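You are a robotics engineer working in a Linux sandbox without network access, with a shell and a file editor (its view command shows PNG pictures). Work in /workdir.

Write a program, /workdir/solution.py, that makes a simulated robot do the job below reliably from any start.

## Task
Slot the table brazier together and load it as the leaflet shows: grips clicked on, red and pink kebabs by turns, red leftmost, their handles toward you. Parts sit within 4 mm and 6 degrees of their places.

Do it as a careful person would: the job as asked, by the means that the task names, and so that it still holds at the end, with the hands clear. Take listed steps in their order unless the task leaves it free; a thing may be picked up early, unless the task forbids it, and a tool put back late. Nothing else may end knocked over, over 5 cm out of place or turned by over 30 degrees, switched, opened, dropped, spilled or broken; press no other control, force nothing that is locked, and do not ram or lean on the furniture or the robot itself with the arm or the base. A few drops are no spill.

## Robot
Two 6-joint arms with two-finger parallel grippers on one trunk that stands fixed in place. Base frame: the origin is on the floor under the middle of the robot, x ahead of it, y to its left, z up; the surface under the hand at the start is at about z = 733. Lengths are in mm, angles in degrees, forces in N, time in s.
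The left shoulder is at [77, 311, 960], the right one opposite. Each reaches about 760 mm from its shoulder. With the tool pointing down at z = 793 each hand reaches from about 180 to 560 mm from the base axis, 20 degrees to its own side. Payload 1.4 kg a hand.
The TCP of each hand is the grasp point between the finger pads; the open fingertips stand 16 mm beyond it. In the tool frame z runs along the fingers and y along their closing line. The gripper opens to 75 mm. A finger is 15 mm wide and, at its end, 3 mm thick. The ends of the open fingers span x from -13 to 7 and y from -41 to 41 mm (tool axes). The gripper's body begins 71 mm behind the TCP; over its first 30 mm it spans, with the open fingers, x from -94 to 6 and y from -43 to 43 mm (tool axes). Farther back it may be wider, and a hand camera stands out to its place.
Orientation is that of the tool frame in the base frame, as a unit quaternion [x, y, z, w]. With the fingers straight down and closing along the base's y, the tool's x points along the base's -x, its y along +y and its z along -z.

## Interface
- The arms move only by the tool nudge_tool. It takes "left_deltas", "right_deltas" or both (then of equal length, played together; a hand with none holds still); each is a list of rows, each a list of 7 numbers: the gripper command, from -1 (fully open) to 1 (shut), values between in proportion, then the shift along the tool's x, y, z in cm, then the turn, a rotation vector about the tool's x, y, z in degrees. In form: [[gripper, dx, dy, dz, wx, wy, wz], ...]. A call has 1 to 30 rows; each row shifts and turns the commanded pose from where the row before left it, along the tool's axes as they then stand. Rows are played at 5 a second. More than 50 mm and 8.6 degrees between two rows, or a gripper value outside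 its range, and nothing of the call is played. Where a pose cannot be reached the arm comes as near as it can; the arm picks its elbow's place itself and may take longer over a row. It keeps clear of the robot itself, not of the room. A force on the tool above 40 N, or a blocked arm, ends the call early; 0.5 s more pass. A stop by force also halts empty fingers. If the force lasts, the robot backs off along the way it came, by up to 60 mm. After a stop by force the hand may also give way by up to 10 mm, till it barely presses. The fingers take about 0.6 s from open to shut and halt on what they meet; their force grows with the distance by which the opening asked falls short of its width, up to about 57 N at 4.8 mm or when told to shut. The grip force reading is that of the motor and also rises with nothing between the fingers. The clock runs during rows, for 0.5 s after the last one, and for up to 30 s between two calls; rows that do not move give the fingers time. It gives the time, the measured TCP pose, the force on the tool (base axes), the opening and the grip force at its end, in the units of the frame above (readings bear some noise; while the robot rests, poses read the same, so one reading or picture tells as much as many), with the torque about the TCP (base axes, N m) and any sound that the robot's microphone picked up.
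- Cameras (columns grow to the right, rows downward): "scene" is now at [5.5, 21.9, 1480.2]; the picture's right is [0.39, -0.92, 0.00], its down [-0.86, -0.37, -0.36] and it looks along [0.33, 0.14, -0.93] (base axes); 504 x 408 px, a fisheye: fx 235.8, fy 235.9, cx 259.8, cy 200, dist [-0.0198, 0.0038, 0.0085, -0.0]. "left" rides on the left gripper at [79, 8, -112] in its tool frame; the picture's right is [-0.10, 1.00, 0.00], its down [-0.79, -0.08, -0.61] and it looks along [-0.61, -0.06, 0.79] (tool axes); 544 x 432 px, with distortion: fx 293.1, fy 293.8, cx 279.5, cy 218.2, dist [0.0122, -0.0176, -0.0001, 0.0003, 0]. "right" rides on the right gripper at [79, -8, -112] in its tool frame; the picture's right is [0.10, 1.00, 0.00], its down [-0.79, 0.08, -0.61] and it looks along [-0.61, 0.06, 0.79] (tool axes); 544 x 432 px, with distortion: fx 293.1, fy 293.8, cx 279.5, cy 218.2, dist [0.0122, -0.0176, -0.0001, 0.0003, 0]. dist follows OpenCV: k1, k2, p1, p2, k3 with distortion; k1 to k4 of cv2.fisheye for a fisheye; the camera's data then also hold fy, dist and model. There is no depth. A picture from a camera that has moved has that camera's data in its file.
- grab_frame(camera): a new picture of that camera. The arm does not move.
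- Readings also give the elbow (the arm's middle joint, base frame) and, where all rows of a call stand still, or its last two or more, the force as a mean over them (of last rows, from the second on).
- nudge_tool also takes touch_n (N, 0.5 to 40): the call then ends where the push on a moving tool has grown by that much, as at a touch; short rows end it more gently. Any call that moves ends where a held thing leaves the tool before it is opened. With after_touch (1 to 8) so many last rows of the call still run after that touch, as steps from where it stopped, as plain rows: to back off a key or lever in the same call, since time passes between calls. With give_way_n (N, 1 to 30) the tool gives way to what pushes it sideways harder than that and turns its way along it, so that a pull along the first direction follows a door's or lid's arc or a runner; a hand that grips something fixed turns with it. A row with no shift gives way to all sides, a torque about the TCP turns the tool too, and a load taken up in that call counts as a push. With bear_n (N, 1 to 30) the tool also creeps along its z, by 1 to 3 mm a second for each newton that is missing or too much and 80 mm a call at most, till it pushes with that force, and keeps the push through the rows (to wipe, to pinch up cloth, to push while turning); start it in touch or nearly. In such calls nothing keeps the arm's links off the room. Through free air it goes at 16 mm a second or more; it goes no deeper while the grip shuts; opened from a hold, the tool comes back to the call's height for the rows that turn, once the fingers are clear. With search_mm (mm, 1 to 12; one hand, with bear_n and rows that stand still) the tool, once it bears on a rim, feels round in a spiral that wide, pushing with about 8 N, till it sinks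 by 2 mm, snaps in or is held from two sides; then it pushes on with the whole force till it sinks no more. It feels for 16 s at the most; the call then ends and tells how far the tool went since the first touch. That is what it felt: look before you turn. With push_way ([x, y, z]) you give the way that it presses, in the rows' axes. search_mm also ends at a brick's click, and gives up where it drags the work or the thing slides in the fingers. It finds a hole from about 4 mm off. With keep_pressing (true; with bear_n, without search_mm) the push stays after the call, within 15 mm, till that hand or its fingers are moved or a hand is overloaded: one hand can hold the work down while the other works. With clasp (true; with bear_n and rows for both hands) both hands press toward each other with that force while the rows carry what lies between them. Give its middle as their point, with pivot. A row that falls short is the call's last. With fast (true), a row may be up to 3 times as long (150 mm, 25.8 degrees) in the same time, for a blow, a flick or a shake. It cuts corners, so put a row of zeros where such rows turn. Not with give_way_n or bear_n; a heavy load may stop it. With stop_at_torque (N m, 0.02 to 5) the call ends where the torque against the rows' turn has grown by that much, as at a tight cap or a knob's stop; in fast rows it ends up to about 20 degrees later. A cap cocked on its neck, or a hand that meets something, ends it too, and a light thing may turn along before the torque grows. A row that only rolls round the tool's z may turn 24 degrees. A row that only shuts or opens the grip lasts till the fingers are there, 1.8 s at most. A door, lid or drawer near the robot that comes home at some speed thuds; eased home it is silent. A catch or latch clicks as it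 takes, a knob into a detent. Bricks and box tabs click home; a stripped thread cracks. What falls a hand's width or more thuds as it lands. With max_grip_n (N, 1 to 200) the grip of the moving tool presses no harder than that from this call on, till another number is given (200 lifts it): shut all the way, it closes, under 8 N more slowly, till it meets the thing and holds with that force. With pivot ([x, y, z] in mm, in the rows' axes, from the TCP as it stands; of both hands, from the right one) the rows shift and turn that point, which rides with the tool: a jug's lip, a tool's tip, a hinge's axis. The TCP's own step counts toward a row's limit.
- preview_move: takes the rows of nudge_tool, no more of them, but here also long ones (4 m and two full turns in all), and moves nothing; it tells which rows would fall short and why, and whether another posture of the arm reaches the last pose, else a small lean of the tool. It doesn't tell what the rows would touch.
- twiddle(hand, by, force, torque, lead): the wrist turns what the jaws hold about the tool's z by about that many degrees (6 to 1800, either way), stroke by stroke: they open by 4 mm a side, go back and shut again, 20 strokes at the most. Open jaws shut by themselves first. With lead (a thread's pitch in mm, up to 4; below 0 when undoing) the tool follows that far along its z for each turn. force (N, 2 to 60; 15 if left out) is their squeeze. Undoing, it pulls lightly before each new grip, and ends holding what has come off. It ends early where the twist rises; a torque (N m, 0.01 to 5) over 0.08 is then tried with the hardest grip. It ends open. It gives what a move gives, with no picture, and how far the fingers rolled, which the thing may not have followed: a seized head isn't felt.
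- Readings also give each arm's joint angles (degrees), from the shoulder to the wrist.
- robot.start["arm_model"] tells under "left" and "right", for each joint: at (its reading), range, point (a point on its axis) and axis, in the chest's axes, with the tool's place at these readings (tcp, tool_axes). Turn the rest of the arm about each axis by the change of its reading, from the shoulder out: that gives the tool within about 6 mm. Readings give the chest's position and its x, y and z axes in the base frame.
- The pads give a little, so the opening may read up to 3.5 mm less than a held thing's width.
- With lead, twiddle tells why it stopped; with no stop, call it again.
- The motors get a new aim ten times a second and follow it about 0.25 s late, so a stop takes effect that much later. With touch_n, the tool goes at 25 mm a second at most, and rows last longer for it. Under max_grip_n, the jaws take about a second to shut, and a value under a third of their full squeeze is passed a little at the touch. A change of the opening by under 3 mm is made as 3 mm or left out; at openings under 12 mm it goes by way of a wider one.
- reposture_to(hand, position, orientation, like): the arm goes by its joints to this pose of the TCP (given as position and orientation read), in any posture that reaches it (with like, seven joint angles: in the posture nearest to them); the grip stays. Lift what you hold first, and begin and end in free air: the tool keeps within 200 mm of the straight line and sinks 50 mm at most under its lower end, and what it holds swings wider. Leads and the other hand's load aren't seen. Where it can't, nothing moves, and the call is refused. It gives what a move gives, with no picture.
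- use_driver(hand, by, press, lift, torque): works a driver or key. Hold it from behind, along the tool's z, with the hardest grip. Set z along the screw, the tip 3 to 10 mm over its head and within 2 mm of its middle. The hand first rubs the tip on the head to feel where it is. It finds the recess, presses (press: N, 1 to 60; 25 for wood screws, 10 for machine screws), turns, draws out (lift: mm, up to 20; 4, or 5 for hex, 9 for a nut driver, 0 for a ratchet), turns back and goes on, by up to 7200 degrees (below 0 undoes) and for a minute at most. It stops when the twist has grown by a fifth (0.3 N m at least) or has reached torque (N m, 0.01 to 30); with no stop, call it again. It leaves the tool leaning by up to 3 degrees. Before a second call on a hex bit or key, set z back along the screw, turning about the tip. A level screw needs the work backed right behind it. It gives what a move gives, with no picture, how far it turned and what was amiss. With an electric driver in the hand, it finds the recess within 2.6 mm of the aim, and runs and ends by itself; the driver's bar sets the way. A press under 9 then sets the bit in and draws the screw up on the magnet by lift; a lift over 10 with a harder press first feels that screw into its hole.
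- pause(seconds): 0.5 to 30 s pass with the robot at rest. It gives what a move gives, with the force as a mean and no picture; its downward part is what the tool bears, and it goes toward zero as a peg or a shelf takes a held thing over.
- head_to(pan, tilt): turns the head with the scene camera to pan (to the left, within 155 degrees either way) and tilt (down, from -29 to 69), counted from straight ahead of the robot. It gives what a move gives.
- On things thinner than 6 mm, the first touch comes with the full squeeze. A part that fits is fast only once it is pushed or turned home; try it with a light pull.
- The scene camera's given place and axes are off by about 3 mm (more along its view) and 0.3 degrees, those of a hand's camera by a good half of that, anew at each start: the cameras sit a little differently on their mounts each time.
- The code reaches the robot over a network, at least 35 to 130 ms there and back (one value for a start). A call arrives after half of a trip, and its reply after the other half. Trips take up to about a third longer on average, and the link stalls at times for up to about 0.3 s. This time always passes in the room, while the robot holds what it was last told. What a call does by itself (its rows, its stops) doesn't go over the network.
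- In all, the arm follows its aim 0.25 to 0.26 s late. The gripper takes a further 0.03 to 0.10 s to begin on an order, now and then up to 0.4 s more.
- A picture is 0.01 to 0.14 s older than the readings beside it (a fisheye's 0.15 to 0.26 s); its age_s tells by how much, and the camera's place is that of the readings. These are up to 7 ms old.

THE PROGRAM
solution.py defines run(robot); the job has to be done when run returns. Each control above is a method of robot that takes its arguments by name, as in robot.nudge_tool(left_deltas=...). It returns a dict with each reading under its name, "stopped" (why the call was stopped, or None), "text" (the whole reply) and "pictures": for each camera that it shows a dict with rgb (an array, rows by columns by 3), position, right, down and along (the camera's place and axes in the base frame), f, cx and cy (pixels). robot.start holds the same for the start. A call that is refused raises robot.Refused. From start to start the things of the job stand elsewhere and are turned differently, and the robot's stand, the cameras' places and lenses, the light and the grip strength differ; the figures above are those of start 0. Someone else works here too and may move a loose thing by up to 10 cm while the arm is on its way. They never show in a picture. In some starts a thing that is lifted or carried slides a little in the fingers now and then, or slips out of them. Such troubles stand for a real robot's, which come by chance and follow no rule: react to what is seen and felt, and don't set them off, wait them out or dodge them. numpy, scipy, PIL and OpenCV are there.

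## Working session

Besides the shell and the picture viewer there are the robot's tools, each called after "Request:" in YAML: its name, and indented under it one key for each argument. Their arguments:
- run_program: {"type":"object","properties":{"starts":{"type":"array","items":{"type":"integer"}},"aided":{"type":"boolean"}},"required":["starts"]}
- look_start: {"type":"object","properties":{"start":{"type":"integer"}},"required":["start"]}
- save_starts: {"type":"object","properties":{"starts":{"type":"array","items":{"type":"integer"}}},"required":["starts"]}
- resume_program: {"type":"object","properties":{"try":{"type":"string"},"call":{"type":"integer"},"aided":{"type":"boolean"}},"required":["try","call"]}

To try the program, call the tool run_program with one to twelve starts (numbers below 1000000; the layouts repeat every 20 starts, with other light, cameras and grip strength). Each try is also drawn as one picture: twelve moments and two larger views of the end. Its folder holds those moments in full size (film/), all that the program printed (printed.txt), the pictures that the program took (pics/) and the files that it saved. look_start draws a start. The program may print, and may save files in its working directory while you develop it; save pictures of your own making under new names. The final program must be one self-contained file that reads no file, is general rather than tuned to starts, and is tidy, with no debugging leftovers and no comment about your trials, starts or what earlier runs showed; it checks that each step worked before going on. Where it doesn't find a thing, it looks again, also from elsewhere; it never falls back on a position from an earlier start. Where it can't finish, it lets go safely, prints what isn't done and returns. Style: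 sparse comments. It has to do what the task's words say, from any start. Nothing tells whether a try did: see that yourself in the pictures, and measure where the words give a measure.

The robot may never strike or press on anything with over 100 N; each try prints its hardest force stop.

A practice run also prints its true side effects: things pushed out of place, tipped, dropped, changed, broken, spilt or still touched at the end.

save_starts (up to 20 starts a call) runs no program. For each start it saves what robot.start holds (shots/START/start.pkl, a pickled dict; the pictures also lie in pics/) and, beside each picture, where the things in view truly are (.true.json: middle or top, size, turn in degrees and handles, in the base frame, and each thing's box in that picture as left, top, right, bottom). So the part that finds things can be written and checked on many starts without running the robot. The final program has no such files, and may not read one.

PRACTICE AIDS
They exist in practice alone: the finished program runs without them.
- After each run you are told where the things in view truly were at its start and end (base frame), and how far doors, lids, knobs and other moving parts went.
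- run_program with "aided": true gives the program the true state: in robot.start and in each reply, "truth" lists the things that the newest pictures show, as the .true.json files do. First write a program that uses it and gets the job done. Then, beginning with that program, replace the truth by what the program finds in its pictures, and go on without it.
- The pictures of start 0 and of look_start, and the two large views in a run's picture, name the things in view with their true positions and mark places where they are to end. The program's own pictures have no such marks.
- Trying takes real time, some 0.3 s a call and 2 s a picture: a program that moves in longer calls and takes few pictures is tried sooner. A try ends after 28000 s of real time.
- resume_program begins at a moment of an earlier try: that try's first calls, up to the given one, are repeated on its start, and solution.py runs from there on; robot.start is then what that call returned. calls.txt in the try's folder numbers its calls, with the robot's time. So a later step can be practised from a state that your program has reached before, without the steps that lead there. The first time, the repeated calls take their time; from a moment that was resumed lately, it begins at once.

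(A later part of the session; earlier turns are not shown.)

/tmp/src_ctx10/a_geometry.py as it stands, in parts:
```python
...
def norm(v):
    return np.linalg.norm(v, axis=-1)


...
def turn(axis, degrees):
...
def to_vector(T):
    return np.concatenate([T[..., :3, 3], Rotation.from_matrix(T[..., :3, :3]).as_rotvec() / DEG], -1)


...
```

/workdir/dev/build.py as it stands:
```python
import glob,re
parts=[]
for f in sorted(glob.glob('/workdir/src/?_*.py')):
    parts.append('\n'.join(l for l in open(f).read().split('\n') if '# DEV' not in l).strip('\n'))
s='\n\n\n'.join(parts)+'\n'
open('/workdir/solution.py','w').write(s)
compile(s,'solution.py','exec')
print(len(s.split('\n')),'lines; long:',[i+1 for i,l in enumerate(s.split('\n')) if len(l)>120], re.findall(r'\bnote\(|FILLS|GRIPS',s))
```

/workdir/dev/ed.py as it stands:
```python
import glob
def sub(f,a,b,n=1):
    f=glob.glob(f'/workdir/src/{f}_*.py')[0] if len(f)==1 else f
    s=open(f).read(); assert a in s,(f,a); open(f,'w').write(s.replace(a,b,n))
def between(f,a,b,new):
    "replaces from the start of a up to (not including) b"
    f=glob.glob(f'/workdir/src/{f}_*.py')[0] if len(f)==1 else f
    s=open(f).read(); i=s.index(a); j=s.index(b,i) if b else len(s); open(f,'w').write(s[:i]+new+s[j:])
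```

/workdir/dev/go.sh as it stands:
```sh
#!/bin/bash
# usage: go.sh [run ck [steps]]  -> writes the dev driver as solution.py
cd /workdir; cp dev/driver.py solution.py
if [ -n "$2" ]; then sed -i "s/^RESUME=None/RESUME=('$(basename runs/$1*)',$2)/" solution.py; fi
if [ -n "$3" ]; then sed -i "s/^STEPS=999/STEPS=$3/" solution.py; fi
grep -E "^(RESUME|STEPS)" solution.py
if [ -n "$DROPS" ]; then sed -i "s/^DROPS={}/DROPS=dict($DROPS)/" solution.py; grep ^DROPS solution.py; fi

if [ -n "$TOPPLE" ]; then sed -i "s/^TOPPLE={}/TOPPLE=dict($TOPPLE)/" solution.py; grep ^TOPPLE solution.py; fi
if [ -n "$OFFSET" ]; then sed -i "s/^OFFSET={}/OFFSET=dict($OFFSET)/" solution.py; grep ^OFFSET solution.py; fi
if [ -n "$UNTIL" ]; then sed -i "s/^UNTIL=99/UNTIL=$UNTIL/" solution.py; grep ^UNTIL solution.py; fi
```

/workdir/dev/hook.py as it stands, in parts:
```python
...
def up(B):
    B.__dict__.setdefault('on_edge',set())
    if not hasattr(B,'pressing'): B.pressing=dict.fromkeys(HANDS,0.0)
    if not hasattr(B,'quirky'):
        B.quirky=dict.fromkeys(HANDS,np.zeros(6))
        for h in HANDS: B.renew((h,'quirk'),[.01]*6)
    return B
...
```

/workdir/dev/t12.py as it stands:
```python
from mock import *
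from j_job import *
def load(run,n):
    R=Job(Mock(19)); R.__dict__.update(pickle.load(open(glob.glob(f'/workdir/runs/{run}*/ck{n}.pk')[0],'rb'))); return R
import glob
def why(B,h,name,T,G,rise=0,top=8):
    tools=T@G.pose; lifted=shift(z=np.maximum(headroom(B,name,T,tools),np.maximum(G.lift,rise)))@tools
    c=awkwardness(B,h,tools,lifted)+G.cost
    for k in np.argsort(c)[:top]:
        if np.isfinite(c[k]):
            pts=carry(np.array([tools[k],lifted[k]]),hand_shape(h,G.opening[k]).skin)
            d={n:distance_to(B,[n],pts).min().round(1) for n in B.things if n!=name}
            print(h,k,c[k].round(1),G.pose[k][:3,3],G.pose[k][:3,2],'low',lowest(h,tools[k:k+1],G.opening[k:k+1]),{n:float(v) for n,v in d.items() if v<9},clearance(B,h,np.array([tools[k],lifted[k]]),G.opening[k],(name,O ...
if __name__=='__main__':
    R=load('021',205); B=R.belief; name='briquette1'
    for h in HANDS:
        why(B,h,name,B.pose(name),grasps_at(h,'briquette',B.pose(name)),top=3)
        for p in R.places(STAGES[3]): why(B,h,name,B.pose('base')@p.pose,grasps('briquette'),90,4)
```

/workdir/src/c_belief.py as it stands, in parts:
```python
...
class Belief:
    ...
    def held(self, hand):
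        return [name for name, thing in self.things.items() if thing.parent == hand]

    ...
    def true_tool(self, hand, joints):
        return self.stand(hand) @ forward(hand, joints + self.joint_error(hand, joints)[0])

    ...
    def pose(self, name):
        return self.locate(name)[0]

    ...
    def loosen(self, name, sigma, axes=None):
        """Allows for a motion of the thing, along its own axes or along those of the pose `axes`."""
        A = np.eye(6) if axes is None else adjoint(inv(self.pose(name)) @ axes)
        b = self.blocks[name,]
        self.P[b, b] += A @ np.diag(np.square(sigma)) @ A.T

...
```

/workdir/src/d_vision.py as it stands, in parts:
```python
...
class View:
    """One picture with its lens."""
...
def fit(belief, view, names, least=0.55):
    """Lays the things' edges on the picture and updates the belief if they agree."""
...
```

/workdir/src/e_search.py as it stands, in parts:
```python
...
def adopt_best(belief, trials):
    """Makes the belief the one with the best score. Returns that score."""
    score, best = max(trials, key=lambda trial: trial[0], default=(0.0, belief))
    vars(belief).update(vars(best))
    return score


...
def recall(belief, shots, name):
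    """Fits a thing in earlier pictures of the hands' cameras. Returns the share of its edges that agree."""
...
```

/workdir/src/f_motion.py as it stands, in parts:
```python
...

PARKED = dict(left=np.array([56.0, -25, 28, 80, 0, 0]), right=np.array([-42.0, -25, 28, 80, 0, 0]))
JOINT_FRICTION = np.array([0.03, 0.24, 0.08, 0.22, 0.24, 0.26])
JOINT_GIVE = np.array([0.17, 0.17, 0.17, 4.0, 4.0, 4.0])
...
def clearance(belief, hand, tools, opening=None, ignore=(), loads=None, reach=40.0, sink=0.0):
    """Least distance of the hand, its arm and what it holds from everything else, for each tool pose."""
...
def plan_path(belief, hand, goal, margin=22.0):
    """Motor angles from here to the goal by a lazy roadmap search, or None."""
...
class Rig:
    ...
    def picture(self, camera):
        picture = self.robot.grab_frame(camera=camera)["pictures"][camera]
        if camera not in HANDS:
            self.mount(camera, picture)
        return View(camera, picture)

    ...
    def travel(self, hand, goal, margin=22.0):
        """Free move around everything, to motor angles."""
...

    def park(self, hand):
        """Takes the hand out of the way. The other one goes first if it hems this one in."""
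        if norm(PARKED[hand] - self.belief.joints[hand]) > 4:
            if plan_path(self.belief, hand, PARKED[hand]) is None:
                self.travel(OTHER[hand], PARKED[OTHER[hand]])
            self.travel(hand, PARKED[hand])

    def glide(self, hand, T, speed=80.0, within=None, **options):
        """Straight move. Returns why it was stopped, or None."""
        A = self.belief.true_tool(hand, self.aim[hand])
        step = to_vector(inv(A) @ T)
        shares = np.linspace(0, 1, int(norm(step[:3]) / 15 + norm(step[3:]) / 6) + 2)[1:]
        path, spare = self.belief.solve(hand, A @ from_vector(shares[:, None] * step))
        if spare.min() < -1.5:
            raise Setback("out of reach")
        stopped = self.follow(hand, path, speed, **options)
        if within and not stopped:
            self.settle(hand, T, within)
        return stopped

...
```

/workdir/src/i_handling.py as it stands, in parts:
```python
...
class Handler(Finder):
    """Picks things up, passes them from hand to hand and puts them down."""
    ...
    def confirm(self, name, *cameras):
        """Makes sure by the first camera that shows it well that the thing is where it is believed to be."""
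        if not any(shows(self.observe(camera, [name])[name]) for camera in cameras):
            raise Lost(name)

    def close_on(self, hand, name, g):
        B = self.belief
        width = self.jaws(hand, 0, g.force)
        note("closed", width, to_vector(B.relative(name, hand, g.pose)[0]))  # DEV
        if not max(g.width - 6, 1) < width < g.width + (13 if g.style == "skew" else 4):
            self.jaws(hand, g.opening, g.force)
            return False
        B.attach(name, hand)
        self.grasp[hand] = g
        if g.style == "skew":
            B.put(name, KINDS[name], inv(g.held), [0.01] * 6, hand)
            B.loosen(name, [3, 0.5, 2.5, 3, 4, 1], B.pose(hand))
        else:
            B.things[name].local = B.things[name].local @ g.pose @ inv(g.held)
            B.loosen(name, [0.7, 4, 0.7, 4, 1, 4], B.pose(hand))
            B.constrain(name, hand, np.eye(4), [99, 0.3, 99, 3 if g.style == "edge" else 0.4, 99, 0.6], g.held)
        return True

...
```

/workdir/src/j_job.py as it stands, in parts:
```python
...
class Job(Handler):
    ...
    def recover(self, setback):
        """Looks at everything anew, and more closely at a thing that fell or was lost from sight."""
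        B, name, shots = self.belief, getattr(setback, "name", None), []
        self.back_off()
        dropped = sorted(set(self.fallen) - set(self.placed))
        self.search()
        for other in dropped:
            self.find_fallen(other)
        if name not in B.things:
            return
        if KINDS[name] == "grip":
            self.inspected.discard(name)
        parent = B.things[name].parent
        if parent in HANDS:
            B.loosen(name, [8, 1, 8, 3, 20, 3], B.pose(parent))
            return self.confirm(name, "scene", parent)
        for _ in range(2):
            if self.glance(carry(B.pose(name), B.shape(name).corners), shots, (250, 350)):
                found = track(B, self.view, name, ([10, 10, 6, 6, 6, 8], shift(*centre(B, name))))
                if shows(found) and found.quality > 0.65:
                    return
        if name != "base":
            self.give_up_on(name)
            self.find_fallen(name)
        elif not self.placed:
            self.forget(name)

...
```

```bash
cd /workdir/dev; python3 - <<'EOF'
from ed import *
sub('f','''PARKED = dict(left=np.array([56.0, -25, 28, 80, 0, 0]), right=np.array([-42.0, -25, 28, 80, 0, 0]))
''','''PARKED = dict(left=np.linspace((56, -25, 28, 80, 0, 0), (41, 20, -12, 75, 0, 0), 6),
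              right=np.linspace((-42, -25, 28, 80, 0, 0), (-27, 20, -12, 75, 0, 0), 6))
''')
between('f','    def park(self, hand):','    def glide(','''    def parking(self, hand):
        """Motor angles out of the way; farther from the shoulder if what the hand holds needs the room."""
        room = clearance(self.belief, hand, self.belief.true_tool(hand, PARKED[hand]), ignore=[OTHER[hand]])
        return PARKED[hand][np.argmax(np.minimum(room, 30)) if self.belief.held(hand) else 0]

    def park(self, hand):
        """Takes the hand out of the way. The other one goes first if it hems this one in."""
        goal = self.parking(hand)
        if norm(goal - self.belief.joints[hand]) > 4:
            if plan_path(self.belief, hand, goal) is None:
                self.travel(OTHER[hand], self.parking(OTHER[hand]))
            self.travel(hand, goal)

''')
EOF
sed -n 258,285p ../src/f_motion.py; sed -n '/^def track/,/^def /p;/^def fit/,/^def /p' ../src/d_vision.py
cat > t62.py <<'EOF'
from t12 import *
import hook
np.set_printoptions(precision=2,suppress=True,linewidth=170)
def ob(n):
    c,pic,before,after,txt=pickle.load(open(f'/workdir/runs/063_start233/obs/{n}.pk','rb')); return pickle.loads(before),View(c,pic)
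for ns in ((126,127),(118,119),(113,)):
  B,_=ob(ns[-1]); vs=[ob(n)[1] for n in ns]; name='end_plate1'
  print(ns)
  for a in range(-90,91,15):
    t=copy.deepcopy(B); t.things[name].local=turn('y',a)@t.things[name].local
    t.loosen(name,[8,1,8,3,8,3],B.pose('right'))
    f=[fit(t,v,[name],0.5) for v in vs*2][len(vs):]
    print(a,[(round(x.seen),round(x.quality,2)) for x in f],to_vector(inv(B.pose('right'))@t.pose(name)@inv(B.pose(name))@B.pose('right')).round())
EOF
python3 t62.py
```

```text
            raise Setback("the move was stopped")
        if gap(self.tool[hand], forward(hand, goal))[0] > 20:
            raise Setback("the arm fell short")

    def go(self, hand, T, margin=22.0):
        goal, spare = self.belief.solve(hand, T)
        if spare < 0:
            raise Setback("out of reach")
        self.travel(hand, goal, margin)

    def parking(self, hand):
        """Motor angles out of the way; farther from the shoulder if what the hand holds needs the room."""
        room = clearance(self.belief, hand, self.belief.true_tool(hand, PARKED[hand]), ignore=[OTHER[hand]])
        return PARKED[hand][np.argmax(np.minimum(room, 30)) if self.belief.held(hand) else 0]

    def park(self, hand):
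        """Takes the hand out of the way. The other one goes first if it hems this one in."""
        goal = self.parking(hand)
        if norm(goal - self.belief.joints[hand]) > 4:
            if plan_path(self.belief, hand, goal) is None:
                self.travel(OTHER[hand], self.parking(OTHER[hand]))
            self.travel(hand, goal)

    def glide(self, hand, T, speed=80.0, within=None, **options):
        """Straight move. Returns why it was stopped, or None."""
        A = self.belief.true_tool(hand, self.aim[hand])
        step = to_vector(inv(A) @ T)
        shares = np.linspace(0, 1, int(norm(step[:3]) / 15 + norm(step[3:]) / 6) + 2)[1:]
def fit(belief, view, names, least=0.55):
    """Lays the things' edges on the picture and updates the belief if they agree."""
    E = visible_edges(belief, view, names)
    if E is None or E.count.sum() < 3:
        return SimpleNamespace(ok=False, moved=False, seen=0.0, quality=0.0, step=0.0)
    H = np.vstack([belief.relative(name, view.key)[1] for name in names])
    variance, axes = np.linalg.eigh(H @ belief.P @ H.T)
    basis = belief.P @ H.T @ (axes[:, variance > 1e-6] / np.sqrt(variance[variance > 1e-6]))
    start, seen = belief.x.copy(), E.count.sum()
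    matches = rough_matches(view, E, *linearise(belief, view, E, basis))
    modes = [refine(belief, view, E, start, basis, z) for z in matches]
    score = np.array([min(10 + 1.5 * seen, 70) * m.close * min(m.seen / seen, 1) ** 0.3 - m.z @ m.z / 2 for m in modes])
    best, odds = modes[score.argmax()], np.exp(score - score.max())
    best.step, best.moved = norm(best.z), False
    best.ok = best.quality > least and best.step < 6.5
    belief.x = start + basis @ best.z * best.ok
    if best.ok:
        doubt = sum(p * np.outer(m.z - best.z, m.z - best.z) for p, m in zip(odds / odds.sum(), modes))
        belief.P -= basis @ (np.eye(len(best.z)) - best.spread - doubt) @ basis.T
    return best


def track(belief, view, name, slack=None):
def track(belief, view, name, slack=None):
    """Fits a thing where it is believed to be and, if that agrees badly, with more freedom."""
    before = belief.x.copy(), belief.P.copy()
    tight = fit(belief, view, [name])
    if slack is None or tight.seen < 8 or tight.quality > 0.78:
        return tight
    after = belief.x, belief.P
    belief.x, belief.P = before
    belief.loosen(name, *slack)
    loose = fit(belief, view, [name])
    if loose.ok and loose.quality > tight.quality + 0.1 and loose.seen > 0.6 * tight.seen:
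        loose.moved = True
        return loose
    belief.x, belief.P = after
    return tight
(126, 127)
-90 [(7, np.float64(0.27)), (11, np.float64(0.55))] [ -3.  -2.   1.  -1. -96.  -0.]
-75 [(7, np.float64(0.25)), (15, np.float64(0.48))] [ -8.  -1.   3.  -1. -98.  -1.]
-60 [(9, np.float64(0.24)), (30, np.float64(0.38))] [ -1.  -1.   4.  -1. -75.  -1.]
-45 [(7, np.float64(0.46)), (15, np.float64(0.31))] [  0.   0.  -0.  -0. -45.  -0.]
-30 [(7, np.float64(0.39)), (20, np.float64(0.29))] [  0.   0.  -0.  -0. -30.  -0.]
-15 [(9, np.float64(0.48)), (22, np.float64(0.37))] [  0.   0.  -0.  -0. -15.  -0.]
0 [(9, np.float64(0.52)), (36, np.float64(0.21))] [  3.   0. -11.   4.  -9.   6.]
15 [(10, np.float64(0.51)), (36, np.float64(0.65))] [ 2. -2.  6.  1. 36. -2.]
30 [(10, np.float64(0.61)), (43, np.float64(0.94))] [-6.  0. -3.  0. 45.  0.]
45 [(10, np.float64(0.64)), (43, np.float64(0.93))] [-6.  0. -3.  0. 45.  0.]
60 [(10, np.float64(0.6)), (43, np.float64(0.95))] [-6.  0. -3.  0. 45.  0.]
75 [(11, np.float64(0.44)), (42, np.float64(0.83))] [ 1. -0.  1. -0. 52.  0.]
90 [(12, np.float64(0.45)), (22, np.float64(0.25))] [-0.  0.  0. -0. 90.  0.]
(118, 119)
-90 [(17, np.float64(0.43)), (32, np.float64(0.27))] [  1.   0.  -0.  -0. -90.   0.]
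-75 [(21, np.float64(0.41)), (34, np.float64(0.25))] [  1.   0.  -0.  -0. -75.   0.]
-60 [(19, np.float64(0.33)), (39, np.float64(0.26))] [  1.   0.  -0.  -0. -60.   0.]
-45 [(25, np.float64(0.28)), (40, np.float64(0.32))] [  0.   0.  -0.  -0. -45.   0.]
-30 [(18, np.float64(0.2)), (40, np.float64(0.24))] [  0.   0.  -0.  -0. -30.  -0.]
-15 [(22, np.float64(0.14)), (34, np.float64(0.26))] [  0.   0.  -0.  -0. -15.  -0.]
0 [(36, np.float64(0.4)), (31, np.float64(0.21))] [ 0.  0.  0. -0. -0. -0.]
15 [(33, np.float64(0.5)), (39, np.float64(0.18))] [-24.   0.   2.   1.  22.  -3.]
30 [(37, np.float64(0.51)), (38, np.float64(0.14))] [-22.   0.  -5.   0.  27.  -3.]
45 [(41, np.float64(0.56)), (34, np.float64(0.77))] [-7. -1. -4.  1. 44. -2.]
60 [(35, np.float64(0.64)), (31, np.float64(0.31))] [-8. -1.  4.  1. 60. -2.]
75 [(33, np.float64(0.58)), (30, np.float64(0.22))] [-9. -2. 12. -1. 72.  1.]
90 [(22, np.float64(0.3)), (26, np.float64(0.35))] [-1. -0.  0.  0. 90.  0.]
(113,)
-90 [(17, np.float64(0.39))] [  1.   0.  -0.  -0. -90.   0.]
-75 [(17, np.float64(0.39))] [  1.   0.  -0.  -0. -75.   0.]
-60 [(21, np.float64(0.29))] [  1.   0.  -0.  -0. -60.  -0.]
-45 [(17, np.float64(0.08))] [  1.   0.  -0.  -0. -45.  -0.]
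-30 [(26, np.float64(0.23))] [  0.   0.  -0.  -0. -30.  -0.]
-15 [(28, np.float64(0.24))] [  0.   0.  -0.  -0. -15.  -0.]
0 [(31, np.float64(0.19))] [ 0. -0.  0. -0.  0. -0.]
15 [(28, np.float64(0.42))] [-0. -0.  0.  0. 15.  0.]
30 [(37, np.float64(0.57))] [-15.   1.  -6.  -0.  28.   3.]
45 [(40, np.float64(0.84))] [-3. -1. -5. -0. 44.  0.]
60 [(38, np.float64(0.62))] [-6. -1.  1.  0. 57. -2.]
75 [(45, np.float64(0.29))] [-1. -0.  0.  0. 75.  0.]
90 [(33, np.float64(0.26))] [-1. -0.  0.  0. 90.  0.]
```

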